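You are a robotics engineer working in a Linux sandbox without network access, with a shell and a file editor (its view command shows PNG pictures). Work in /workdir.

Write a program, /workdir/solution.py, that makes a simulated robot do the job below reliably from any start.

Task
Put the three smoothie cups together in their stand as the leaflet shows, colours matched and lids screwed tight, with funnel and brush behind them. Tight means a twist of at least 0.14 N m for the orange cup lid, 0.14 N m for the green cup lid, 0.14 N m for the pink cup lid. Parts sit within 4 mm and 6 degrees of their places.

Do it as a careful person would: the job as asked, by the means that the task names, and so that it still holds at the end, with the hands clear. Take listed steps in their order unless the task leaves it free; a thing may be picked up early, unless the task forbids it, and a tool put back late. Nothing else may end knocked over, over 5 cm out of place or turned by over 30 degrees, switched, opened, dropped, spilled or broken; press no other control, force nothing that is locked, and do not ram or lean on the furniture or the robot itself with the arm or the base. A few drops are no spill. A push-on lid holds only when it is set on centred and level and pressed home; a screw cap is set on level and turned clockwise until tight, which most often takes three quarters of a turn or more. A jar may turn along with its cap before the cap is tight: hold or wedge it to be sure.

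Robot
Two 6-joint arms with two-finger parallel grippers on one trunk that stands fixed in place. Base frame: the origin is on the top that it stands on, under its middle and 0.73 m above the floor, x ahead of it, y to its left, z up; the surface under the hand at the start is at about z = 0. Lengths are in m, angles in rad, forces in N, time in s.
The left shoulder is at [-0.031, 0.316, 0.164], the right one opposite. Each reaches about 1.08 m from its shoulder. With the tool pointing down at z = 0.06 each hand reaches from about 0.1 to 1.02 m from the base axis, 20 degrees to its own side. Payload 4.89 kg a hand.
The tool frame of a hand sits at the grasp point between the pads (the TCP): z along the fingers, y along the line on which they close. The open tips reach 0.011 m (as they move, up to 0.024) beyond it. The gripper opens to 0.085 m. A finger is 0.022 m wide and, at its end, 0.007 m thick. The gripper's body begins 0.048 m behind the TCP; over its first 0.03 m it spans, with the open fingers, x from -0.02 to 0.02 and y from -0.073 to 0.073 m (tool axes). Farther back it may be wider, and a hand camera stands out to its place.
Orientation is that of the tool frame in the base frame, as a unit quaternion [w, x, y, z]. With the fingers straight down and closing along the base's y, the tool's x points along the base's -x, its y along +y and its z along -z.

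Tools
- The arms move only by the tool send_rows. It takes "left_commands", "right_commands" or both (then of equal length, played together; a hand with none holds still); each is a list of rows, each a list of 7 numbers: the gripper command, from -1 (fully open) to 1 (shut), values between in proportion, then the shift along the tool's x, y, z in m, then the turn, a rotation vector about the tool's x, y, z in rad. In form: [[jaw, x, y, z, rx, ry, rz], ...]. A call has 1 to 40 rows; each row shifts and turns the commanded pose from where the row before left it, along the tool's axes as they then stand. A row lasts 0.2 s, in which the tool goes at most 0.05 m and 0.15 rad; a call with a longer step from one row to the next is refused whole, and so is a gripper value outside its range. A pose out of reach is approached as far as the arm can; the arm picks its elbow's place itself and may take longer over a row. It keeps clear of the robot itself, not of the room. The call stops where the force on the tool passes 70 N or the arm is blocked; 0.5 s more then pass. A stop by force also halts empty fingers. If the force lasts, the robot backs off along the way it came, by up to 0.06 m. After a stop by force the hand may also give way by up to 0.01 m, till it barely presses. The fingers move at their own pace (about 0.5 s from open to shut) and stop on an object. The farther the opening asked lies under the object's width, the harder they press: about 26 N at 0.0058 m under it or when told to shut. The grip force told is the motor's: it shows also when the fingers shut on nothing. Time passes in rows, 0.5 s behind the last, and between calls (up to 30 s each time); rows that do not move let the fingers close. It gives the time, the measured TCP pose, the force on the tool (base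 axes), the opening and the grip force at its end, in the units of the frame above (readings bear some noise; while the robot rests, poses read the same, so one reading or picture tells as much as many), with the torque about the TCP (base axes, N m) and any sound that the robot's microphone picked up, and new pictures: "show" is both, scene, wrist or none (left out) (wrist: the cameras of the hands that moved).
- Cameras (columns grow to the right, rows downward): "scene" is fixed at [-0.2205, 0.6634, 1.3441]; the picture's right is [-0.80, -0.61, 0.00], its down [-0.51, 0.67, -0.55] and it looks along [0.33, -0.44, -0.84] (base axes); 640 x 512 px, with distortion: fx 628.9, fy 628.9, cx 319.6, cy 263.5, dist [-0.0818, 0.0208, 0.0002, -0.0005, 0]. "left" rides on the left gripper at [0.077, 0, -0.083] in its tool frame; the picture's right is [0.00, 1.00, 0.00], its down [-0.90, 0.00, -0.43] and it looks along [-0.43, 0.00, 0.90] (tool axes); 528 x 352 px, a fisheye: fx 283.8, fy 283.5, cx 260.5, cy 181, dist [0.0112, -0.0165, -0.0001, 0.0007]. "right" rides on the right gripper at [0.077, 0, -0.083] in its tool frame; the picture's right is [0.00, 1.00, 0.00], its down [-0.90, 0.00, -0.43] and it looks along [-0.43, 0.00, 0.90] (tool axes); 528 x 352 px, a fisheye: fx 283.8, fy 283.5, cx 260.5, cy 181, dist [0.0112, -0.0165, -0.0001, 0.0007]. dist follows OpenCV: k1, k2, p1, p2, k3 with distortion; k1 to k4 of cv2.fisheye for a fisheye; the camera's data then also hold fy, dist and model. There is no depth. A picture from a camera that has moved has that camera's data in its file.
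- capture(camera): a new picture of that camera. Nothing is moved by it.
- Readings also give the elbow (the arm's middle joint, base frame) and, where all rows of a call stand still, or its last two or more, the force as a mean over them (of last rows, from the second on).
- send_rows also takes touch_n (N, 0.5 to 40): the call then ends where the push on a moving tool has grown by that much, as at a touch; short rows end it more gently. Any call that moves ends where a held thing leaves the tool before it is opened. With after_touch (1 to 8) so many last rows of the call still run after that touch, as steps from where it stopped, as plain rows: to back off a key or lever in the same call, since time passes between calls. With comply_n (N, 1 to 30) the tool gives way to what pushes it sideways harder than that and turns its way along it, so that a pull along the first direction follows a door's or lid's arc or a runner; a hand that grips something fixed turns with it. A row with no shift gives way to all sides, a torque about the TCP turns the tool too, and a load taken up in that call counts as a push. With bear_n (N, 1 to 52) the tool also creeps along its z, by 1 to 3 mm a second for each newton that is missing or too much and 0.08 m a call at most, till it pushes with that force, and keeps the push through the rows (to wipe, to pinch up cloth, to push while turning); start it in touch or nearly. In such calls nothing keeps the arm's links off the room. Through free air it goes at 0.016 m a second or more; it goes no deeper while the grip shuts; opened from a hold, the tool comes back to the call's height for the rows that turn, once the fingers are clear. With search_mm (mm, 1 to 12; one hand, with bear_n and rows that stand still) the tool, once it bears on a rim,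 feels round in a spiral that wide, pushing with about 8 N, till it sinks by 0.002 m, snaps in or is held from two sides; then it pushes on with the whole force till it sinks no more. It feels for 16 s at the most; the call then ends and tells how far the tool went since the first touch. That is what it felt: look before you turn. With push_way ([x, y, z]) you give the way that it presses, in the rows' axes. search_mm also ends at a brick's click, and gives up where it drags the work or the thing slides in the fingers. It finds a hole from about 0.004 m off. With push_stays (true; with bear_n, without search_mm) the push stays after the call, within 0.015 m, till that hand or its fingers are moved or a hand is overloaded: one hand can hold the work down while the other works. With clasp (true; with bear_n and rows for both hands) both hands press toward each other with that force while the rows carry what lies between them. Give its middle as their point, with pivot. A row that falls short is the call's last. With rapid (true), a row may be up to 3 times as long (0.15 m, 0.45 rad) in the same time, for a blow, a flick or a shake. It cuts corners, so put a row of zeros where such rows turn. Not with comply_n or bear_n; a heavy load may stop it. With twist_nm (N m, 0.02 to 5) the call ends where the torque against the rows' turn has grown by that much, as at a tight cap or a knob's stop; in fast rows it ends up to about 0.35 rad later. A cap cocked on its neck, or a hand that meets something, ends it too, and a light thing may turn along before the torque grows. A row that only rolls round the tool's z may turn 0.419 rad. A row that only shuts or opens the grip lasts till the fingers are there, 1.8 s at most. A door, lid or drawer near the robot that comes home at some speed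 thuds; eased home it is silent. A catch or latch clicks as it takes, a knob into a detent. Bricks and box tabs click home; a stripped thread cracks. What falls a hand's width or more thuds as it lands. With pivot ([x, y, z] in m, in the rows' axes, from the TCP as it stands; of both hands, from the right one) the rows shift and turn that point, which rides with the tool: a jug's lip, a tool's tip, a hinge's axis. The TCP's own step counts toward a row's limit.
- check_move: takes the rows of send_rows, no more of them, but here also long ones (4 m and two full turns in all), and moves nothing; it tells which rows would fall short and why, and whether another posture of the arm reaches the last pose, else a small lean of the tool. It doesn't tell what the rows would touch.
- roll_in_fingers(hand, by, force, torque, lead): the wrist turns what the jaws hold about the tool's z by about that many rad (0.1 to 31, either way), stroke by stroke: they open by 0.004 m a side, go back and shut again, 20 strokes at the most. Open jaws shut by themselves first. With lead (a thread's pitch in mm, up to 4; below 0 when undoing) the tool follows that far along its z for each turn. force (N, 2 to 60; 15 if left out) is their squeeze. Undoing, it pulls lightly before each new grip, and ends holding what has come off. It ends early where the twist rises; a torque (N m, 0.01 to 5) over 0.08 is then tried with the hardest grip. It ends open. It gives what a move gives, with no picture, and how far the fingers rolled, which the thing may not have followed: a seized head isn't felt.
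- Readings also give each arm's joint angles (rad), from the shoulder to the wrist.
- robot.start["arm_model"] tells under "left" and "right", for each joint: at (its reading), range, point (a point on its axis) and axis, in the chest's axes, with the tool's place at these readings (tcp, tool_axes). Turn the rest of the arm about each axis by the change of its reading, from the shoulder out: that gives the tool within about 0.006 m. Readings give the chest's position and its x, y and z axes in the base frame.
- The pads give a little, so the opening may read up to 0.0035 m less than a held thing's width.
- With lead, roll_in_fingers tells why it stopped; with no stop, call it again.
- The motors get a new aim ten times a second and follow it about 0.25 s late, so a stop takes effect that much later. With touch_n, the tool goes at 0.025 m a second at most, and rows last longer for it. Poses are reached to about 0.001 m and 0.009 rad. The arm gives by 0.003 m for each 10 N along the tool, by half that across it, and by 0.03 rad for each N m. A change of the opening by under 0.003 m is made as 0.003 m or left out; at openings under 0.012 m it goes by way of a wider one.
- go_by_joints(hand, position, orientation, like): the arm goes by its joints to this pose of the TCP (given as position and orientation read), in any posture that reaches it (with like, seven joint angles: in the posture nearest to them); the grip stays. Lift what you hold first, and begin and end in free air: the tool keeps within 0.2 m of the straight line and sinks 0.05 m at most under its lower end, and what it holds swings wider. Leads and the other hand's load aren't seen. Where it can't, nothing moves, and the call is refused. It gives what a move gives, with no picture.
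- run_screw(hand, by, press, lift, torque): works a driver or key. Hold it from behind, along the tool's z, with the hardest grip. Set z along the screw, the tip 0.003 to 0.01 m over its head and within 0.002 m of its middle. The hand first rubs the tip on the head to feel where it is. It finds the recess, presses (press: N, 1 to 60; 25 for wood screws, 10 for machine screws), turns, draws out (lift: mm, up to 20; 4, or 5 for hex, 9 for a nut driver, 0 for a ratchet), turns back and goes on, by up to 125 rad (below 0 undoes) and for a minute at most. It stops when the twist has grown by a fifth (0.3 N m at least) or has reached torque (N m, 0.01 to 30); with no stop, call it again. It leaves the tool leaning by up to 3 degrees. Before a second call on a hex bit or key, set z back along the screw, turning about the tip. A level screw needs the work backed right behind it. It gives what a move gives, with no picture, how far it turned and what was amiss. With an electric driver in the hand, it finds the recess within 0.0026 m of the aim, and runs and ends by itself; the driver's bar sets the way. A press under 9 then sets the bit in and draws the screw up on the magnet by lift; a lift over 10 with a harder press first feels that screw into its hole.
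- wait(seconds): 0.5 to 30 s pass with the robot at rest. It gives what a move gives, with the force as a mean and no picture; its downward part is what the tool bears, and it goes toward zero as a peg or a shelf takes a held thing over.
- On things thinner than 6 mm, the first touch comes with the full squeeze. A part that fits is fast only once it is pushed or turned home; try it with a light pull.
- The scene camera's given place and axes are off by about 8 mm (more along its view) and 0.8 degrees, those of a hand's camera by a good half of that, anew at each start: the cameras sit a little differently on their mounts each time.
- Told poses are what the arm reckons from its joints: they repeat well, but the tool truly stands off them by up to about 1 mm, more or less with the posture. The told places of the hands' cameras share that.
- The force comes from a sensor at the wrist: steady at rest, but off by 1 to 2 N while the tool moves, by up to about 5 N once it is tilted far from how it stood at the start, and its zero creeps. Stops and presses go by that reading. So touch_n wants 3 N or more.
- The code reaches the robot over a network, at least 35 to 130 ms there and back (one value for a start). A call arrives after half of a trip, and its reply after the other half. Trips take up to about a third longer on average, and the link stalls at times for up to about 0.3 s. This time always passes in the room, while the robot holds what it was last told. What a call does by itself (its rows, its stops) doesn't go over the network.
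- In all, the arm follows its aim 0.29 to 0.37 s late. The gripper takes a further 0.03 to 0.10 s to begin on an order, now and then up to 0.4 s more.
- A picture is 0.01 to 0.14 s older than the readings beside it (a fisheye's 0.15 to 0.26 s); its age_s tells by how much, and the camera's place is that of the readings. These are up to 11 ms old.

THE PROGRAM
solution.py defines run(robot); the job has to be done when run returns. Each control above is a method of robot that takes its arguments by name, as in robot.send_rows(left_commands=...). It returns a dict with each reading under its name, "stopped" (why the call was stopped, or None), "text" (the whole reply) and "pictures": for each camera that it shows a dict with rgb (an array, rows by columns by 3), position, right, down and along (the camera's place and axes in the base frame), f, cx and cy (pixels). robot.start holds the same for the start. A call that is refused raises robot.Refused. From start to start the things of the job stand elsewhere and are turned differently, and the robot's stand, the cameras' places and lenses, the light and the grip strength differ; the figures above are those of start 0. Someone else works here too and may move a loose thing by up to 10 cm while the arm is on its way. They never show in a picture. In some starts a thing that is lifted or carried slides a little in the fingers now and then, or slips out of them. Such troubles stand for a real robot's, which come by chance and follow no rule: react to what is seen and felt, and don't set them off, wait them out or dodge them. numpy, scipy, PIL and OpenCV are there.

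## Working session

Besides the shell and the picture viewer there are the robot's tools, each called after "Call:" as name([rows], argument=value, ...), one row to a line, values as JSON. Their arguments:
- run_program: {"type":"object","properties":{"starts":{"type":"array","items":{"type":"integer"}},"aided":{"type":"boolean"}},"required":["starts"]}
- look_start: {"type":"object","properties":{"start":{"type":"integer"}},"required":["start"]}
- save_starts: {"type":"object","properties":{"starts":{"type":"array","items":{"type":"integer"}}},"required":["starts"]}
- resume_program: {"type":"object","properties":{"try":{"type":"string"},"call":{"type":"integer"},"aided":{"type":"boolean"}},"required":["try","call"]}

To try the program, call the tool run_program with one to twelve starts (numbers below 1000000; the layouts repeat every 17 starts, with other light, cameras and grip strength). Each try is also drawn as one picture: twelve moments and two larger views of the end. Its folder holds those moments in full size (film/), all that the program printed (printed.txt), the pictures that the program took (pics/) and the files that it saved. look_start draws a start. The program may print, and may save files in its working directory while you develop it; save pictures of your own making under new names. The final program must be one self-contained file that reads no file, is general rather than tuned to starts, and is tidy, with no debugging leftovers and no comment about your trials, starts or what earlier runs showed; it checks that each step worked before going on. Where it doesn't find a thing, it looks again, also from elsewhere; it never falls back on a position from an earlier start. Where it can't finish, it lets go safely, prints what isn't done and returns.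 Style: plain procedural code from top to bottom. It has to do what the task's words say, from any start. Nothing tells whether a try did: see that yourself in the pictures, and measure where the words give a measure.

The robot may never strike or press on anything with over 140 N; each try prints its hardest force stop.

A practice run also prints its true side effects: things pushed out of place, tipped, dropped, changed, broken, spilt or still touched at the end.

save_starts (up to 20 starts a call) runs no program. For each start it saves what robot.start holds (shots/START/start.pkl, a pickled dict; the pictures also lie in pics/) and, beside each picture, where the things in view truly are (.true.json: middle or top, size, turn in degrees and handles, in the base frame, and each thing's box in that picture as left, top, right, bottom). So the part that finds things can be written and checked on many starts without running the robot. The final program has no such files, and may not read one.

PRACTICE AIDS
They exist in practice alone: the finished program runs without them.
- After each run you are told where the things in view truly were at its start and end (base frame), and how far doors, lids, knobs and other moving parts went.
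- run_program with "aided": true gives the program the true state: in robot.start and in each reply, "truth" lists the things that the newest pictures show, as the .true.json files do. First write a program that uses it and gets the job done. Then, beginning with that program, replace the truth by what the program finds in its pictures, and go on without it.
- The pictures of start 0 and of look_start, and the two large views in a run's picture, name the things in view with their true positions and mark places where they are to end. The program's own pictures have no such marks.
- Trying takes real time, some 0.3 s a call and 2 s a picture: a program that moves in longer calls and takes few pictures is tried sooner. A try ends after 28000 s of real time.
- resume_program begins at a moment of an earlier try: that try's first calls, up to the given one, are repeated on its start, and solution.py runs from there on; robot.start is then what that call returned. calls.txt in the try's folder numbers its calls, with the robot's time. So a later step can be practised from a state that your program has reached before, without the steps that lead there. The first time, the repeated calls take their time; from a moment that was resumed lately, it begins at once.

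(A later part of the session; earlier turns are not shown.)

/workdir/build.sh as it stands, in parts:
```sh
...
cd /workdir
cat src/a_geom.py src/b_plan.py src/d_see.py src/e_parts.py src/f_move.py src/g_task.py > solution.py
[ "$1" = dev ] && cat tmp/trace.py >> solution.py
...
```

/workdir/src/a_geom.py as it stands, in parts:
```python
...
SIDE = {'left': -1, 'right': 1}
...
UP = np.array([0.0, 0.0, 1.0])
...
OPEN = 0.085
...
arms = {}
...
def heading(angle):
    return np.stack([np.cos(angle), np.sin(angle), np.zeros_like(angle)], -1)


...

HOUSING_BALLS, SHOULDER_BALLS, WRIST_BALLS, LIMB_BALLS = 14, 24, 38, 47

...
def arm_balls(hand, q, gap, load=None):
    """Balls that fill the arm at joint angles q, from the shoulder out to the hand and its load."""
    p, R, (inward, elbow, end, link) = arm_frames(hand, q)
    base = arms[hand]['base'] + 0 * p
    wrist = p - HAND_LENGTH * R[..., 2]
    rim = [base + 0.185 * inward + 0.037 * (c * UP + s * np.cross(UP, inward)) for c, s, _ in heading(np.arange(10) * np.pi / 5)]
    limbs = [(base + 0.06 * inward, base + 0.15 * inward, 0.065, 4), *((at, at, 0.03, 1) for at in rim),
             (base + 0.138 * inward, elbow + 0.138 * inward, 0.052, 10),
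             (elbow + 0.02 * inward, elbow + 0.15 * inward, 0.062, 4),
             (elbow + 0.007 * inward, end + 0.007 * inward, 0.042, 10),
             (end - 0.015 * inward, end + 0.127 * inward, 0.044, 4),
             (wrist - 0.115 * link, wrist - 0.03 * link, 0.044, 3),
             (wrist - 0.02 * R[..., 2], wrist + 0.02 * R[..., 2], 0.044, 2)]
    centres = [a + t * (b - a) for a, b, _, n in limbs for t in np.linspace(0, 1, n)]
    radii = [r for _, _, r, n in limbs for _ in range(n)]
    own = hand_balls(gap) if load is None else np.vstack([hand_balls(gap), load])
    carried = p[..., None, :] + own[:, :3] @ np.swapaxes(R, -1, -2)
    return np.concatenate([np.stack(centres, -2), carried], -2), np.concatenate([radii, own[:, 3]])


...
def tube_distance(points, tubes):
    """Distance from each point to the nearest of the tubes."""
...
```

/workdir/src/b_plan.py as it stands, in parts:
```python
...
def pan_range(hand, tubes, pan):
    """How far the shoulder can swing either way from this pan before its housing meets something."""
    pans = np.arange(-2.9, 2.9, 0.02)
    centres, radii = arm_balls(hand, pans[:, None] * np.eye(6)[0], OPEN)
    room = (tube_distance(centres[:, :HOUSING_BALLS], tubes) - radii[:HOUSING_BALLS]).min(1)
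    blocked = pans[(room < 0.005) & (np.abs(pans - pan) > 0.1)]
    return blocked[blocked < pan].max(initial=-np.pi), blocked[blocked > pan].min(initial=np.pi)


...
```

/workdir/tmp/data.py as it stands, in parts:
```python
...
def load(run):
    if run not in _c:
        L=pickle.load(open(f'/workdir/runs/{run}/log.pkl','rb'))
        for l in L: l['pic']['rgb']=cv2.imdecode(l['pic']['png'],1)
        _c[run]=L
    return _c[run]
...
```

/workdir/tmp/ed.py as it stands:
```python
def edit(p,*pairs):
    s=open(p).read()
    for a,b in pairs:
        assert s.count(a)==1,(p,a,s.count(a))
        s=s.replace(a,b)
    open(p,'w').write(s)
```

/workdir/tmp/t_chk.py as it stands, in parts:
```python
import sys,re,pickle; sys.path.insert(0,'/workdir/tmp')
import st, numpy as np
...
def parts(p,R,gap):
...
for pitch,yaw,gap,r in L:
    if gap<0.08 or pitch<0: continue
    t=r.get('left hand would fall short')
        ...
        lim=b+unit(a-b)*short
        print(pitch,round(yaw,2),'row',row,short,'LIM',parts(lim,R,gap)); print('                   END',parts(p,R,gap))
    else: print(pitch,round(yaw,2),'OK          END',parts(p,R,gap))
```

```bash
cd /workdir && python - <<'E'
import sys; sys.path.insert(0,'/workdir/tmp')
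from ed import edit
s=open('src/a_geom.py').read()
a=s.index("    rim = [base + 0.185"); b=s.index("    centres = [a + t * (b - a)")
s=s[:a]+"""    limbs = [(base + 0.138 * inward, elbow + 0.138 * inward, 0.083, 14),
             (elbow + 0.007 * inward, end + 0.007 * inward, 0.069, 12),
             (end + 0.05 * inward, end + 0.127 * inward, 0.05, 3),
             (wrist - 0.13 * link, wrist - 0.03 * link, 0.05, 3),
             (wrist - 0.02 * R[..., 2], wrist + 0.02 * R[..., 2], 0.046, 2)]
"""+s[b:]
s=s.replace("HOUSING_BALLS, SHOULDER_BALLS, WRIST_BALLS, LIMB_BALLS = 14, 24, 38, 47","UPPER_ARM_BALLS, WRIST_BALLS, LIMB_BALLS = 14, 26, 34")
s=s.replace("SHOULDER_BALLS","UPPER_ARM_BALLS")
open('src/a_geom.py','w').write(s)
edit('src/b_plan.py',("""    centres, radii = arm_balls(hand, pans[:, None] * np.eye(6)[0], OPEN)
    room = (tube_distance(centres[:, :HOUSING_BALLS], tubes) - radii[:HOUSING_BALLS]).min(1)
    blocked = pans[(room < 0.005) & (np.abs(pans - pan) > 0.1)]
""","""    housing = arms[hand]['base'] + 0.138 * SIDE[hand] * np.cross(UP, heading(SIDE[hand] * pans))
    blocked = pans[(tube_distance(housing, tubes) < 0.088) & (np.abs(pans - pan) > 0.1)]
"""))
s=open('tmp/t_chk.py').read().replace('SHOULDER_BALLS','UPPER_ARM_BALLS').replace("if gap<0.08 or pitch<0: continue","if gap<0.08: continue").replace("; print('                   END',parts(p,R,gap))","")
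open('tmp/t_chk.py','w').write(s)
E
python tmp/t_chk.py | cut -c1-150; python - <<'E'
import pickle
print([(s,[round(pickle.load(open(f'/workdir/shots/{s}/start.pkl','rb'))[h+'_joint angles'][0],2) for h in ('left','right')]) for s in range(17)])
E
```

```text
0.6 1.31 row 2 0.007 LIM q [ 1.01 -0.55  2.63  1.65  2.    2.41] sh 0.009(66,0) col 0.025(56) fl 0.013(56) mast 0.115(32) room -0.023
0.6 1.57 row 2 0.013 LIM q [ 0.88 -0.5   2.59  1.61  1.94  2.55] sh 0.011(65,0) col 0.041(56) fl 0.029(56) mast 0.133(34) room -0.021
0.6 1.83 row 2 0.014 LIM q [ 0.75 -0.48  2.57  1.57  1.88  2.66] sh 0.010(65,0) col 0.054(56) fl 0.041(56) mast 0.150(34) room -0.022
0.6 2.09 row 2 0.014 LIM q [ 0.6  -0.49  2.57  1.53  1.82  2.77] sh 0.008(65,0) col 0.048(41) fl 0.036(41) mast 0.178(34) room -0.024
0.6 2.36 row 2 0.016 LIM q [ 0.45 -0.5   2.57  1.49  1.76  2.86] sh 0.006(65,0) col 0.038(41) fl 0.026(41) mast 0.174(0) room -1.000
-0.6 4.45 row 2 0.007 LIM q [ 1.01 -0.55  2.63  1.65  2.   -0.73] sh 0.009(51,0) col 0.025(43) fl 0.013(43) mast 0.115(32) room -0.023
-0.6 4.71 row 2 0.013 LIM q [ 0.88 -0.5   2.59  1.61  1.94 -0.6 ] sh 0.011(50,0) col 0.031(34) fl 0.029(43) mast 0.135(32) room -0.021
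-0.6 4.97 row 2 0.014 LIM q [ 0.75 -0.48  2.57  1.57  1.88 -0.48] sh 0.010(50,0) col 0.032(34) fl 0.041(43) mast 0.167(32) room -0.022
-0.6 5.24 row 2 0.014 LIM q [ 0.6  -0.49  2.57  1.53  1.82 -0.37] sh 0.008(50,0) col 0.032(34) fl 0.036(58) mast 0.184(0) room -0.024
-0.6 5.5 row 2 0.016 LIM q [ 0.45 -0.5   2.57  1.49  1.76 -0.28] sh 0.006(50,0) col 0.034(34) fl 0.026(58) mast 0.174(0) room -0.026
-0.6 5.76 row 2 0.026 LIM q [ 0.31 -0.52  2.56  1.45  1.69 -0.18] sh 0.003(34,0) col 0.035(58) fl 0.026(58) mast 0.167(0) room -0.029
0.75 1.05 row 2 0.013 LIM q [ 1.23 -0.41  2.61  1.66  2.12  2.43] sh 0.028(66,0) col 0.019(56) fl 0.011(56) mast 0.076(32) room -0.022
0.75 1.31 row 2 0.004 LIM q [ 1.1  -0.37  2.59  1.61  2.04  2.56] sh 0.022(65,0) col 0.024(56) fl 0.012(56) mast 0.082(32) room -0.017
0.75 1.57 row 3 0.041 LIM q [ 0.96 -0.33  2.58  1.61  1.97  2.67] sh 0.020(65,0) col 0.034(56) fl 0.020(56) mast 0.107(32) room -0.012
0.75 1.83 OK          END q [ 0.8  -0.18  2.63  1.77  1.91  2.76] sh 0.039(29,3) col 0.046(56) fl 0.032(56) mast 0.135(33) room 0.005
0.75 2.09 row 3 0.038 LIM q [ 0.64 -0.31  2.57  1.55  1.84  2.84] sh 0.016(65,0) col 0.037(41) fl 0.023(41) mast 0.176(34) room -0.016
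-0.75 4.19 row 2 0.013 LIM q [ 1.23 -0.41  2.61  1.66  2.12 -0.71] sh 0.028(51,0) col 0.019(43) fl 0.011(43) mast 0.076(32) room -0.022
-0.75 4.45 row 2 0.004 LIM q [ 1.1  -0.37  2.59  1.61  2.04 -0.58] sh 0.022(50,0) col 0.024(43) fl 0.012(43) mast 0.082(32) room -0.017
-0.75 4.71 row 3 0.041 LIM q [ 0.96 -0.33  2.58  1.61  1.97 -0.47] sh 0.020(50,0) col 0.034(43) fl 0.020(43) mast 0.107(32) room -0.012
-0.75 4.97 OK          END q [ 0.8  -0.18  2.63  1.77  1.91 -0.38] sh 0.035(34,0) col 0.040(34) fl 0.032(43) mast 0.135(33) room -0.001
-0.75 5.24 row 3 0.038 LIM q [ 0.64 -0.31  2.57  1.55  1.84 -0.31] sh 0.016(50,0) col 0.037(58) fl 0.023(58) mast 0.183(52) room -0.016
-0.75 5.5 row 3 0.047 LIM q [ 0.47 -0.36  2.56  1.48  1.79 -0.24] sh 0.006(50,0) col 0.025(58) fl 0.012(58) mast 0.174(0) room -0.026
-0.75 5.76 row 2 0.016 LIM q [ 0.32 -0.37  2.54  1.43  1.71 -0.15] sh 0.006(47,0) col 0.028(58) fl 0.018(58) mast 0.167(0) room -0.026
0.9 0.79 row 2 0.02 LIM q [ 1.43 -0.3   2.61  1.66  2.25  2.45] sh 0.044(66,0) col 0.017(56) fl 0.009(57) mast 0.072(32) room -0.024
0.9 1.05 row 2 0.014 LIM q [ 1.31 -0.23  2.56  1.6   2.16  2.58] sh 0.041(65,0) col 0.021(56) fl 0.012(56) mast 0.046(32) room -0.020
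0.9 1.31 row 2 0.004 LIM q [ 1.17 -0.2   2.53  1.56  2.07  2.69] sh 0.033(65,0) col 0.026(56) fl 0.013(56) mast 0.052(32) room -0.015
0.9 1.57 row 3 0.038 LIM q [ 1.01 -0.15  2.53  1.57  2.    2.77] sh 0.034(65,0) col 0.035(56) fl 0.021(56) mast 0.082(32) room -0.006
0.9 1.83 OK          END q [ 0.85 -0.01  2.56  1.7   1.93  2.84] sh 0.053(65,0) col 0.047(56) fl 0.033(56) mast 0.108(32) room 0.006
-0.9 3.93 row 2 0.02 LIM q [ 1.43 -0.3   2.61  1.66  2.25 -0.69] sh 0.044(51,0) col 0.017(43) fl 0.009(42) mast 0.072(32) room -0.024
-0.9 4.19 row 2 0.014 LIM q [ 1.31 -0.23  2.56  1.6   2.16 -0.56] sh 0.041(50,0) col 0.021(43) fl 0.012(43) mast 0.046(32) room -0.020
-0.9 4.45 row 2 0.004 LIM q [ 1.17 -0.2   2.53  1.56  2.07 -0.45] sh 0.033(50,0) col 0.026(43) fl 0.013(43) mast 0.052(32) room -0.015
-0.9 4.71 row 3 0.038 LIM q [ 1.01 -0.15  2.53  1.57  2.   -0.37] sh 0.034(50,0) col 0.035(43) fl 0.021(43) mast 0.082(32) room -0.006
-0.9 4.97 OK          END q [ 0.85 -0.01  2.56  1.7   1.93 -0.3 ] sh 0.050(34,0) col 0.047(43) fl 0.033(43) mast 0.108(32) room 0.006
-0.9 5.24 row 3 0.03 LIM q [ 0.68 -0.12  2.53  1.54  1.86 -0.24] sh 0.032(50,0) col 0.039(58) fl 0.025(58) mast 0.162(33) room -0.002
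-0.9 5.5 row 3 0.049 LIM q [ 0.5  -0.19  2.51  1.44  1.8  -0.18] sh 0.013(47,0) col 0.027(58) fl 0.014(58) mast 0.176(0) room -0.019
-0.9 5.76 row 2 0.012 LIM q [ 0.33 -0.21  2.5   1.41  1.72 -0.12] sh 0.008(43,0) col 0.025(58) fl 0.015(58) mast 0.168(0) room -0.024
[(0, [0.72, -0.34]), (1, [-0.59, -0.08]), (2, [0.67, -0.49]), (3, [0.75, -0.43]), (4, [-1.02, 0.18]), (5, [0.61, -0.18]), (6, [-0.92, -0.02]), (7, [-0.92, 0.0]), (8, [0.62, -0.45]), (9, [-0.67, -0.13]), (10, [-0.38, 0.01]), (11, [-1.0, -0.1]), (12, [-0.86, -0.15]), (13, [-0.59, -0.18]), (14, [-0.92, 0.04]), (15, [-0.95, -0.07]), (16, [0.7, 0.03])]
```

```bash
cd /workdir && ls && wc -l src/* && cat build.sh && cat src/a_geom.py src/b_plan.py
```

```text
build.sh
e1.py
e2.py
e3.py
e4.py
e5.py
kin0.py
lib0.py
old
pics
runs
shots
solution.py
src
start0
tmp
vis0.py
  261 src/a_geom.py
  195 src/b_plan.py
  303 src/d_see.py
  186 src/e_parts.py
  114 src/f_move.py
  484 src/g_task.py
 1543 total
#!/bin/sh
cd /workdir
cat src/a_geom.py src/b_plan.py src/d_see.py src/e_parts.py src/f_move.py src/g_task.py > solution.py
[ "$1" = dev ] && cat tmp/trace.py >> solution.py
wc -l solution.py
import numpy as np
import cv2
from scipy.optimize import least_squares, linear_sum_assignment
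from scipy.spatial.transform import Rotation

HANDS = ('left', 'right')
OTHER = {'left': 'right', 'right': 'left'}
SIDE = {'left': -1, 'right': 1}
COLOURS = ('orange', 'green', 'pink')
UP = np.array([0.0, 0.0, 1.0])

# The arms. Joints: pan, lift, elbow, wrist flex, wrist swing, wrist roll.
UPPER_ARM, FOREARM, WRIST_SIDE, WRIST_LINK, HAND_LENGTH = 0.425, 0.392, 0.134, 0.1, 0.242
JOINT_LOW = np.array([-2.9, -1.55, 0.3, -1.0, 0.5, -2.85])
JOINT_HIGH = np.array([2.9, 1.85, 2.76, 4.6, 2.64, 2.85])
OPEN = 0.085

# The room: wall, shelf above the table, camera mast (from, to, radius).
WALL_X, SHELF_X, SHELF_Z = 0.72, 0.36, 0.715
MAST = [((0, 0, 0), (0, 0, 0.09), 0.05), ((0.05, 0, 0.09), (-0.12, 0, 0.09), 0.035),
        ((0, 0, 0.1), (-0.17, 0, 0.76), 0.03), ((-0.2, 0, 0.85), (-0.04, 0, 0.85), 0.1)]

# The parts, upright, as tubes (from height, to height, inner radius, outer radius).
BODY = {'cup': [(0.048, 0.115, 0.03, 0.033), (0, 0.048, 0, 0.029)],
        'grid': [(0, 0.004, 0, 0.0285), (0, 0.032, 0, 0.011)],
        'lid': [(0, 0.016, 0, 0.037), (0, 0.038, 0, 0.0216)],
        'funnel': [(0.03, 0.054, 0.024, 0.029), (0, 0.03, 0, 0.02)],
        'straw': [(0, 0.172, 0, 0.0055)],
        'brush': [(0, 0.09, 0, 0.0058), (0.114, 0.154, 0, 0.005)],
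        'holder': [(0, 0.045, 0.0063, 0.011), (0, 0.003, 0.0063, 0.016)]}
BODY['lying cup'] = BODY['cup']
THIN = ('straw', 'brush')
# How a part is held: its width there, and how far above its foot the fingertips stay.
GRIP = {'cup': (0.066, 0.092), 'grid': (0.022, 0.014), 'lid': (0.043, 0.019),
        'funnel': (0.058, 0.038), 'straw': (0.011, 0.143), 'brush': (0.0115, 0.058)}
# Height of a part's foot where it enters its seat, and where it rests in it.
ENTRY = {'cup': 0.041, 'grid': 0.13, 'lid': 0.13, 'funnel': 0.042, 'straw': 0.156, 'brush': 0.051}
SEATED = {'cup': 0.015, 'grid': 0.107, 'lid': 0.123, 'funnel': 0.015, 'straw': 0.021, 'brush': 0.015}
# Places on the stand (along it, toward its back).
RINGS = ((0.09, -0.017), (0.0, -0.017), (-0.09, -0.017))
PEG, SOCKET = (0.045, 0.053), (-0.045, 0.053)

arms = {}
things = {}
scene = {}


# ---------------------------------------------------------------- geometry

def unit(v):
    return v / np.linalg.norm(v, axis=-1, keepdims=True)


def heading(angle):
    return np.stack([np.cos(angle), np.sin(angle), np.zeros_like(angle)], -1)


def upright_frame(axis):
    """A rotation that takes the vertical to this axis."""
    across = np.cross(UP, axis)
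    if np.linalg.norm(across) < 1e-6:
        return np.diag([1.0, np.sign(axis[2]), np.sign(axis[2])])
    return Rotation.from_rotvec(unit(across) * np.arccos(np.clip(axis[2], -1, 1))).as_matrix()


def tool_down(yaw, pitch=0.0):
    """Tool axes for fingers that point down, leaning by pitch toward the heading yaw."""
    ahead = heading(np.asarray(yaw, float))
    pitch = np.asarray(pitch, float)[..., None]
    z = np.sin(pitch) * ahead - np.cos(pitch) * UP
    x = -np.cos(pitch) * ahead - np.sin(pitch) * UP
    return np.stack([x, np.cross(z, x), z], -1)


def on_stand(place, z, stand=None):
    x, y, angle = scene['stand'] if stand is None else stand
    return np.array([x, y, z]) + place[0] * heading(angle + np.pi / 2) + place[1] * heading(angle)


def height_of(kind):
    return max(top for _, top, _, _ in BODY[kind])


# ---------------------------------------------------------------- kinematics

def solve_joints(hand, p, R):
    """Joint angles for tool poses; NaN where a pose is out of reach."""
    side, z = SIDE[hand], R[..., 2]
    wrist = p - HAND_LENGTH * z - arms[hand]['base']
    with np.errstate(invalid='ignore', divide='ignore'):
        pan = np.arctan2(wrist[..., 1], wrist[..., 0])
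        pan = pan - side * np.arcsin(WRIST_SIDE / np.hypot(wrist[..., 0], wrist[..., 1]))
        ahead = heading(pan)
        inward = side * np.cross(UP, ahead)
        link = unit(side * np.cross(z, inward))
        end = wrist - WRIST_LINK * link
        out, up = np.sum(end * ahead, -1), end[..., 2]
        elbow = np.arccos((out ** 2 + up ** 2 - UPPER_ARM ** 2 - FOREARM ** 2) / (2 * UPPER_ARM * FOREARM))
        lift = np.arctan2(out, up) - np.arctan2(FOREARM * np.sin(elbow), UPPER_ARM + FOREARM * np.cos(elbow))
        droop = np.arctan2(-link[..., 2], np.sum(link * ahead, -1))
        roll = np.arctan2(np.sum(np.cross(-link, R[..., 0]) * z, -1), -np.sum(link * R[..., 0], -1))
        return np.stack([side * pan, lift, elbow, lift + elbow - droop,
                         np.arccos(np.sum(z * inward, -1)), side * roll], -1)


def arm_frames(hand, q):
    """Tool pose, and the points and directions along the arm, for joint angles q."""
    side = SIDE[hand]
    ahead = heading(side * q[..., 0])
    inward = side * np.cross(UP, ahead)
    lift, bend, flex, swing, roll = (q[..., i, None] for i in range(1, 6))
    elbow = arms[hand]['base'] + UPPER_ARM * (np.sin(lift) * ahead + np.cos(lift) * UP)
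    end = elbow + FOREARM * (np.sin(lift + bend) * ahead + np.cos(lift + bend) * UP)
    droop = lift + bend - flex
    link = np.cos(droop) * ahead - np.sin(droop) * UP
    z = np.cos(swing) * inward - np.sin(swing) * (np.sin(droop) * ahead + np.cos(droop) * UP)
    x = -np.cos(roll) * link - side * np.sin(roll) * np.cross(z, link)
    p = end + WRIST_SIDE * inward + WRIST_LINK * link + HAND_LENGTH * z
    return p, np.stack([x, np.cross(z, x), z], -1), (inward, elbow, end, link)


def joints_now(hand):
    return solve_joints(hand, *arms[hand]['aim'])


def finger_reach(gap):
    """How far the fingertips stand out beyond the TCP."""
    return np.sqrt(0.0572 ** 2 - (gap / 2 - 0.005) ** 2) - 0.0322


# ---------------------------------------------------------------- clearance

UPPER_ARM_BALLS, WRIST_BALLS, LIMB_BALLS = 14, 26, 34


def hand_balls(gap):
    """Balls (x, y, z, radius) in the tool frame that fill the gripper and its camera."""
    tip, half = finger_reach(gap), gap / 2
    balls = [(0.08, 0, -0.098, 0.021), (0.05, 0, -0.115, 0.012), (-0.043, 0, -0.093, 0.019),
             (-0.043, 0, -0.112, 0.019), (0, 0, -0.125, 0.04), (0, 0, -0.155, 0.041), (0, 0, -0.185, 0.041)]
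    for s in (-1, 1):
        balls += [(x, s * (half + 0.0035), tip - 0.003, 0.004) for x in (-0.008, 0, 0.008)]
        balls += [(x, s * (half + 0.006), tip - back, 0.007) for x in (-0.005, 0.005) for back in (0.013, 0.023, 0.034)]
        balls += [(0, s * (half + 0.018), tip - 0.052, 0.015), (0, s * (half / 2 + 0.036), tip / 2 - 0.066, 0.017),
                  (0, s * 0.055, tip - 0.094, 0.016), (0, s * 0.025, -0.09, 0.024)]
        balls += [(x, s * 0.01, -0.06, 0.013) for x in (-0.008, 0.008)]
    return np.array(balls)


def load_balls(kind, foot, axis):
    """Balls in the tool frame that outline a held part."""
    frame, balls = upright_frame(axis), []
    for low, high, _, radius in BODY[kind]:
        if radius < 0.012:
            centres = np.arange(low + 0.005, high, 0.012)[:, None] * UP
        else:
            rim = heading(np.arange(10) * np.pi / 5) * (radius - 0.006)
            centres = np.vstack([rim + z * UP for z in np.arange(low + 0.006, max(high, 0.007), 0.025)])
        balls += [(*(foot + frame @ c), 0.008) for c in centres]
    return np.array(balls)


def arm_balls(hand, q, gap, load=None):
    """Balls that fill the arm at joint angles q, from the shoulder out to the hand and its load."""
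    p, R, (inward, elbow, end, link) = arm_frames(hand, q)
    base = arms[hand]['base'] + 0 * p
    wrist = p - HAND_LENGTH * R[..., 2]
    limbs = [(base + 0.138 * inward, elbow + 0.138 * inward, 0.083, 14),
             (elbow + 0.007 * inward, end + 0.007 * inward, 0.069, 12),
             (end + 0.05 * inward, end + 0.127 * inward, 0.05, 3),
             (wrist - 0.13 * link, wrist - 0.03 * link, 0.05, 3),
             (wrist - 0.02 * R[..., 2], wrist + 0.02 * R[..., 2], 0.046, 2)]
    centres = [a + t * (b - a) for a, b, _, n in limbs for t in np.linspace(0, 1, n)]
    radii = [r for _, _, r, n in limbs for _ in range(n)]
    own = hand_balls(gap) if load is None else np.vstack([hand_balls(gap), load])
    carried = p[..., None, :] + own[:, :3] @ np.swapaxes(R, -1, -2)
    return np.concatenate([np.stack(centres, -2), carried], -2), np.concatenate([radii, own[:, 3]])


def other_arm_balls(hand):
    other = OTHER[hand]
    return arm_balls(other, joints_now(other), arms[other]['opening'])


def tube(start, end, inner, outer):
    start, end = np.array(start, float), np.array(end, float)
    return (*start, *unit(end - start), np.linalg.norm(end - start), inner or -1.0, outer)


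def part_tubes(kind, foot, axis=UP):
    return [tube(foot + low * axis, foot + high * axis, inner, outer) for low, high, inner, outer in BODY[kind]]


def stand_tubes(stand):
    tubes = [tube(on_stand(at, 0, stand), on_stand(at, 0.041, stand), 0.0302, 0.038) for at in RINGS]
    tubes += [tube(on_stand(PEG, 0, stand), on_stand(PEG, 0.042, stand), 0, 0.0131),
              tube(on_stand(SOCKET, 0, stand), on_stand(SOCKET, 0.051, stand), 0, 0.014)]
    return tubes + [tube(on_stand((u, 0), 0, stand), on_stand((u, 0), 0.015, stand), 0, 0.085) for u in (-0.06, 0, 0.06)]


def obstacles(without=()):
    """Everything known on the table, as tubes."""
    tubes = [piece for thing in things.values() if 'holder' in thing for piece in part_tubes('holder', thing['holder'])]
    if 'stand' in scene and 'stand' not in without:
        tubes += stand_tubes(scene['stand'])
    for name, thing in things.items():
        if name not in without and thing['foot'] is not None:
            tubes += part_tubes(thing['kind'], thing['foot'], thing['axis'])
    return tubes


def tube_distance(points, tubes):
    """Distance from each point to the nearest of the tubes."""
    if not tubes:
        return np.ones(points.shape[:-1])
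    tubes = np.array(tubes)
    along = points @ tubes[:, 3:6].T - np.sum(tubes[:, :3] * tubes[:, 3:6], 1)
    square = np.sum(points ** 2, -1)[..., None] - 2 * points @ tubes[:, :3].T + np.sum(tubes[:, :3] ** 2, 1)
    radial = np.sqrt(np.maximum(square - along ** 2, 0))
    a = np.maximum(-along, along - tubes[:, 6])
    r = np.maximum(radial - tubes[:, 8], tubes[:, 7] - radial)
    return (np.hypot(np.maximum(a, 0), np.maximum(r, 0)) + np.minimum(np.maximum(a, r), 0)).min(-1)


def ball_distance(centres, radii, others, other_radii):
    """The narrowest gap between two sets of balls."""
    square = (np.sum(centres ** 2, -1)[..., None] + np.sum(others ** 2, -1)[..., None, :]
              - 2 * centres @ np.swapaxes(others, -1, -2))
    return (np.sqrt(np.maximum(square, 0)) - radii[:, None] - other_radii).min((-1, -2))


def leaflet_distance(points):
    """Distance to the wedge that the leaning leaflet fills."""
    x, y, half_width = scene['leaflet']
    face = (x - points[..., 0]) * 0.89 + points[..., 2] * 0.45
    return np.maximum(np.maximum(face, points[..., 2] - 0.268), np.abs(points[..., 1] - y) - half_width)


def spare_room(hand, q, gap, tubes, margin, load=None, other_arm=None):
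    """Room left beyond the safety margins for each row of joint angles; below zero is too close."""
    valid = np.all((q > JOINT_LOW) & (q < JOINT_HIGH), -1) & (q[..., 0] > arms[hand]['least_pan'])
    room = np.full(valid.shape, -1.0)
    if not valid.any():
        return room
    centres, radii = arm_balls(hand, q[valid], gap, load)
    limb = np.arange(len(radii)) < LIMB_BALLS
    x, z = centres[..., 0], centres[..., 2]
    free = np.minimum(tube_distance(centres, tubes), leaflet_distance(centres)) - np.where(limb, 0.006, margin)
    free = np.minimum(free, np.minimum(WALL_X - x, np.maximum(SHELF_X - x, SHELF_Z - z)) - 0.015)
    free = np.minimum(free, z - np.where(limb, 0, scene['floor']) - margin + 0.002)
    mast = [tube(a, b, 0, r) for a, b, r in MAST]
    columns = [tube(arm['base'] * [1, 1, 0], arm['base'] + 0.06 * UP, 0, 0.066) for arm in arms.values()]
    free = np.minimum(free, tube_distance(centres, mast) - 0.03) - radii
    outer, outer_radii = centres[:, WRIST_BALLS:], radii[WRIST_BALLS:]
    own = np.minimum(ball_distance(outer, outer_radii, centres[:, :UPPER_ARM_BALLS], radii[:UPPER_ARM_BALLS]) - 0.032,
                     (tube_distance(outer, columns) - outer_radii).min(-1) - 0.041)
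    free = np.minimum(free.min(-1), own)
    if other_arm is not None:
        free = np.minimum(free, ball_distance(centres, radii, *other_arm) - 0.04)
    room[valid] = free
    return room


# ---------------------------------------------------------------- planning

TRAVEL_MARGIN, WORK_MARGIN, CRUISE_Z = 0.014, 0.001, 0.25
YAWS = np.arange(24) * np.pi / 12
# How far the fingers may lean from a part's axis, when it stands and when it lies.
PITCHES = (0, 0.15, -0.15, 0.3, -0.3, 0.45, -0.45, 0.6, -0.6, 0.75, -0.75)
LYING_PITCHES = (0.75, -0.75, 1.0, -1.0, 1.25, -1.25, 1.5, -1.5)


def joint_path(hand, stops):
    """Joint angles from stop to stop, close enough together to be one row apart."""
    path = [stops[0][None]]
    for a, b in zip(stops, stops[1:]):
        p, R, _ = arm_frames(hand, np.linspace(a, b, 21))
        shift = np.linalg.norm(np.diff(p, axis=0), axis=1).max()
        turn = Rotation.from_matrix(np.swapaxes(R[:-1], 1, 2) @ R[1:]).magnitude().max()
        rows = int(20 * max(shift / 0.036, turn / 0.12, np.abs(b - a).max() / 20 / 0.16)) + 1
        path.append(np.linspace(a, b, rows + 1)[1:])
    return np.vstack(path)


def detours(hand, start, goal):
    """Lists of stops to try between two postures: at various heights (a long way goes high), then scattered ones."""
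    (p0, p1), (R0, R1), _ = arm_frames(hand, np.array([start, goal]))
    far = np.linalg.norm((p1 - p0)[:2]) > 0.12
    for z in sorted([0, *np.arange(min(p0[2], p1[2]) + 0.04, 0.47, 0.03)], key=lambda z: far and z < CRUISE_Z):
        yield [solve_joints(hand, np.array([p[0], p[1], z]), R) for p, R in ((p0, R0), (p1, R1)) if p[2] < z]
    scatter = np.random.default_rng(0)
    for _ in range(80):
        yield [solve_joints(hand, p + scatter.uniform([-0.1, -0.15, 0], [0.2, 0.15, max(0.42 - p[2], 0.02)]), R)
               for p, R in ((p0, R0), (p1, R1))]


def find_route(hand, start, goal, gap, tubes, load=None, other_arm=None):
    """A clear joint path, or None. Close to its ends it may be as tight as they are."""

    def room(q):
        return spare_room(hand, q, gap, tubes, TRAVEL_MARGIN, load, other_arm)

    at_start, at_goal = np.minimum(room(np.array([start, goal])), 0) - 0.001
    for stops in detours(hand, start, goal):
        if not np.isfinite(stops).all():
            continue
        path = joint_path(hand, [start, *stops, goal])
        fine = np.linspace(path[:-1], path[1:], 3, endpoint=False, axis=1).reshape(-1, 6)
        p = arm_frames(hand, fine)[0]
        allowed = np.minimum(at_start * (np.linalg.norm(p - p[0], axis=1) < 0.08),
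                             at_goal * (np.linalg.norm(p - p[-1], axis=1) < 0.08))
        if np.all(room(fine) >= allowed - 0.001):
            return path
    return None


def pan_range(hand, tubes, pan):
    """How far the shoulder can swing either way from this pan before its housing meets something."""
    pans = np.arange(-2.9, 2.9, 0.02)
    housing = arms[hand]['base'] + 0.138 * SIDE[hand] * np.cross(UP, heading(SIDE[hand] * pans))
    blocked = pans[(tube_distance(housing, tubes) < 0.088) & (np.abs(pans - pan) > 0.1)]
    return blocked[blocked < pan].max(initial=-np.pi), blocked[blocked > pan].min(initial=np.pi)


def rest_postures(hand, tubes):
    """Raised postures that the arm can take; first those with a short swing to its own side and little leaning back."""
    now = joints_now(hand)
    postures = np.array([[pan, lift, elbow, lift + elbow, np.pi / 2, np.clip(now[5], -2.8, 2.8)]
                         for pan in np.arange(-1.8, 0.7, 0.15)
                         for lift, elbow in ((-0.1, 1.65), (-0.45, 1.95), (-0.8, 2.05), (-0.8, 1.6), (-0.5, 1.0))])
    low, high = pan_range(hand, tubes, now[0])
    postures = postures[(postures[:, 0] > low) & (postures[:, 0] < high)]
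    postures = postures[spare_room(hand, postures, arms[hand]['gap'], tubes, TRAVEL_MARGIN) > 0]
    pan, flex = postures[:, 0], postures[:, 3]
    return postures[np.argsort(np.abs(pan - now[0]) + 2 * np.maximum(pan + 0.1, 0) - flex)]


def route_to_any(hand, postures, tubes):
    """A path round the other arm to one of these postures, trying one of each shape on either side; or None."""
    shapes = np.column_stack([postures[:, 1:3], postures[:, 0] > joints_now(hand)[0]])
    for posture in postures[np.sort(np.unique(shapes, axis=0, return_index=True)[1])]:
        path = find_route(hand, joints_now(hand), posture, arms[hand]['gap'], tubes, None, other_arm_balls(hand))
        if path is not None:
            return path
    return None


def parking_route(hand, busy_joints, tubes):
    """The path that takes this arm out of the way of the other one's postures; None if there is none."""
    centres, radii = arm_balls(OTHER[hand], busy_joints, OPEN)
    swept = centres.reshape(-1, 3), np.tile(radii + 0.02, len(busy_joints))
    now, gap = joints_now(hand), arms[hand]['gap']
    if ball_distance(*arm_balls(hand, now, gap), *swept) > 0.04:
        return now[None]
    postures = rest_postures(hand, tubes)
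    return route_to_any(hand, postures[ball_distance(*arm_balls(hand, postures, gap), *swept) > 0.04], tubes)


def nominal_hold(kind, pitch):
    """Where a part's foot and axis lie in the tool frame when it is gripped with this pitch."""
    width, lowest = GRIP[kind]
    axis = np.array([-np.sin(pitch), 0, -np.cos(pitch)])
    pads = (finger_reach(width) - 0.011) * UP
    return pads - (lowest + 0.011 * (np.cos(pitch) + abs(np.sin(pitch)))) * axis, axis


def tool_poses(hold, foot, axis, yaws):
    """Tool poses, one for each yaw about the part's axis, that bring the held part to this foot and axis."""
    held_foot, held_axis = hold
    pitch = np.arctan2(-held_axis[0], -held_axis[2])
    R = upright_frame(axis) @ tool_down(yaws, pitch + 0 * yaws)
    return foot - R @ held_foot, R


def beside_base(foot):
    """The direction away from the arm's base that this place is close to; zero if it is close to neither."""
    ways = [(foot - arm['base']) * [1, 1, 0] for arm in arms.values()]
    return sum((unit(way) for way in ways if np.linalg.norm(way) < 0.14), np.zeros(3))


def pick_gap(kind, foot):
    """The opening with which a part is approached; wide open fingers stay farther from a base behind it."""
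    return OPEN if beside_base(foot).any() else min(GRIP[kind][0] + 0.022, OPEN)


def release_gap(kind):
    return GRIP[kind][0] + (0.008 if kind == 'grid' else 0.012)


def lying(axis):
    return axis[2] < 0.5


def hover_rise(kind, axis=UP):
    """How far the hand rises from its grip till the fingertips are well above the part."""
    return 0.09 if lying(axis) else height_of(kind) - GRIP[kind][1] + 0.03


def pose_costs(hand, kind, hold, foot, axis, gap, rise, tubes, pans):
    """For each yaw, how awkward it is to come straight down to the part at this place; inf if it can't be done."""
    p, R = tool_poses(hold, foot, axis, YAWS)
    q = solve_joints(hand, p + np.linspace(0, rise, 4)[:, None, None] * UP, R)
    room = spare_room(hand, q, gap, tubes, WORK_MARGIN).min(0)
    own_room = spare_room(hand, q, gap, part_tubes(kind, foot, axis), WORK_MARGIN).min(0)
    possible = (np.minimum(room, own_room) > 0) & (np.abs(q[-1, :, 5] - q[0, :, 5]) < 1.5)
    possible &= (q[0, :, 0] > pans[0]) & (q[0, :, 0] < pans[1]) & (np.abs(R[:, 2, 1]) < 0.14)
    stretch = np.maximum(1.0 - q[0, :, 2], 0)
    return np.where(possible, 25 * np.maximum(0.016 - room, 0) + 0.04 * np.abs(q[0, :, 5]) + stretch, np.inf)


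def transfer_options(name, target, depth, tubes, pan=None):
    """Ways (cost, hand, pitch, yaw at the part, yaw at the target) to move a part into a seat this deep, best first."""
    kind, foot, axis = (things[name][key] for key in ('kind', 'foot', 'axis'))
    options = []
    for hand in HANDS:
        pans = pan_range(hand, tubes, joints_now(hand)[0] if pan is None else pan)
        for pitch in LYING_PITCHES if lying(axis) else PITCHES:
            hold = nominal_hold(kind, pitch)
            take = pose_costs(hand, kind, hold, foot, axis, pick_gap(kind, foot), hover_rise(kind, axis), tubes, pans)
            if np.isinf(take).all():
                continue
            rise = max(depth + 0.02, hover_rise(kind))
            give = pose_costs(hand, kind, hold, target, UP, release_gap(kind), rise, tubes, pans)
            effort = abs(pitch) + np.linalg.norm(foot - arms[hand]['base'])
            options += [(take[i] + give[j] + effort, hand, pitch, YAWS[i], YAWS[j])
                        for i, j in zip(np.argsort(take)[:3], np.argsort(give)[:3]) if take[i] + give[j] < np.inf]
    return sorted(options)


def first_lift(kind, foot):
    """How a part is lifted before it is carried off: out of its holder, or away from a base beside it."""
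    away = beside_base(foot)
    return 0.06 * UP if kind in THIN else 0.03 * away + 0.012 * UP if away.any() else 0.03 * UP


def plan_transfer(name, target, depth, failed=()):
    """The best way to move a part for which there are clear paths, with the other arm's way aside."""
    kind, foot, axis = (things[name][key] for key in ('kind', 'foot', 'axis'))
    tubes = obstacles([name])
    options = [option[1:] for option in transfer_options(name, target, depth, tubes)]
    for hand, pitch, take_yaw, give_yaw in sorted(options, key=lambda way: failed.count(way[:3]))[:15]:
        hold = nominal_hold(kind, pitch)
        p, R = tool_poses(hold, foot, axis, take_yaw)
        hover, low, lifted = solve_joints(hand, p + [hover_rise(kind, axis) * UP, 0 * UP, first_lift(kind, foot)], R)
        p, R = tool_poses(hold, target, UP, give_yaw)
        above, seated = solve_joints(hand, np.array([p + (depth + 0.02) * UP, p]), R)
        approach = find_route(hand, joints_now(hand), hover, min(arms[hand]['gap'], pick_gap(kind, foot)), obstacles())
        if approach is None or not np.isfinite(lifted).all():
            continue
        carry = find_route(hand, lifted, above, GRIP[kind][0], tubes, load_balls(kind, *hold))
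        if carry is None:
            continue
        aside = parking_route(OTHER[hand], np.vstack([approach[::2], carry[::2], hover, low, above, seated]), obstacles())
        if aside is not None:
            return (hand, pitch, take_yaw, give_yaw), aside
    return None, None
```

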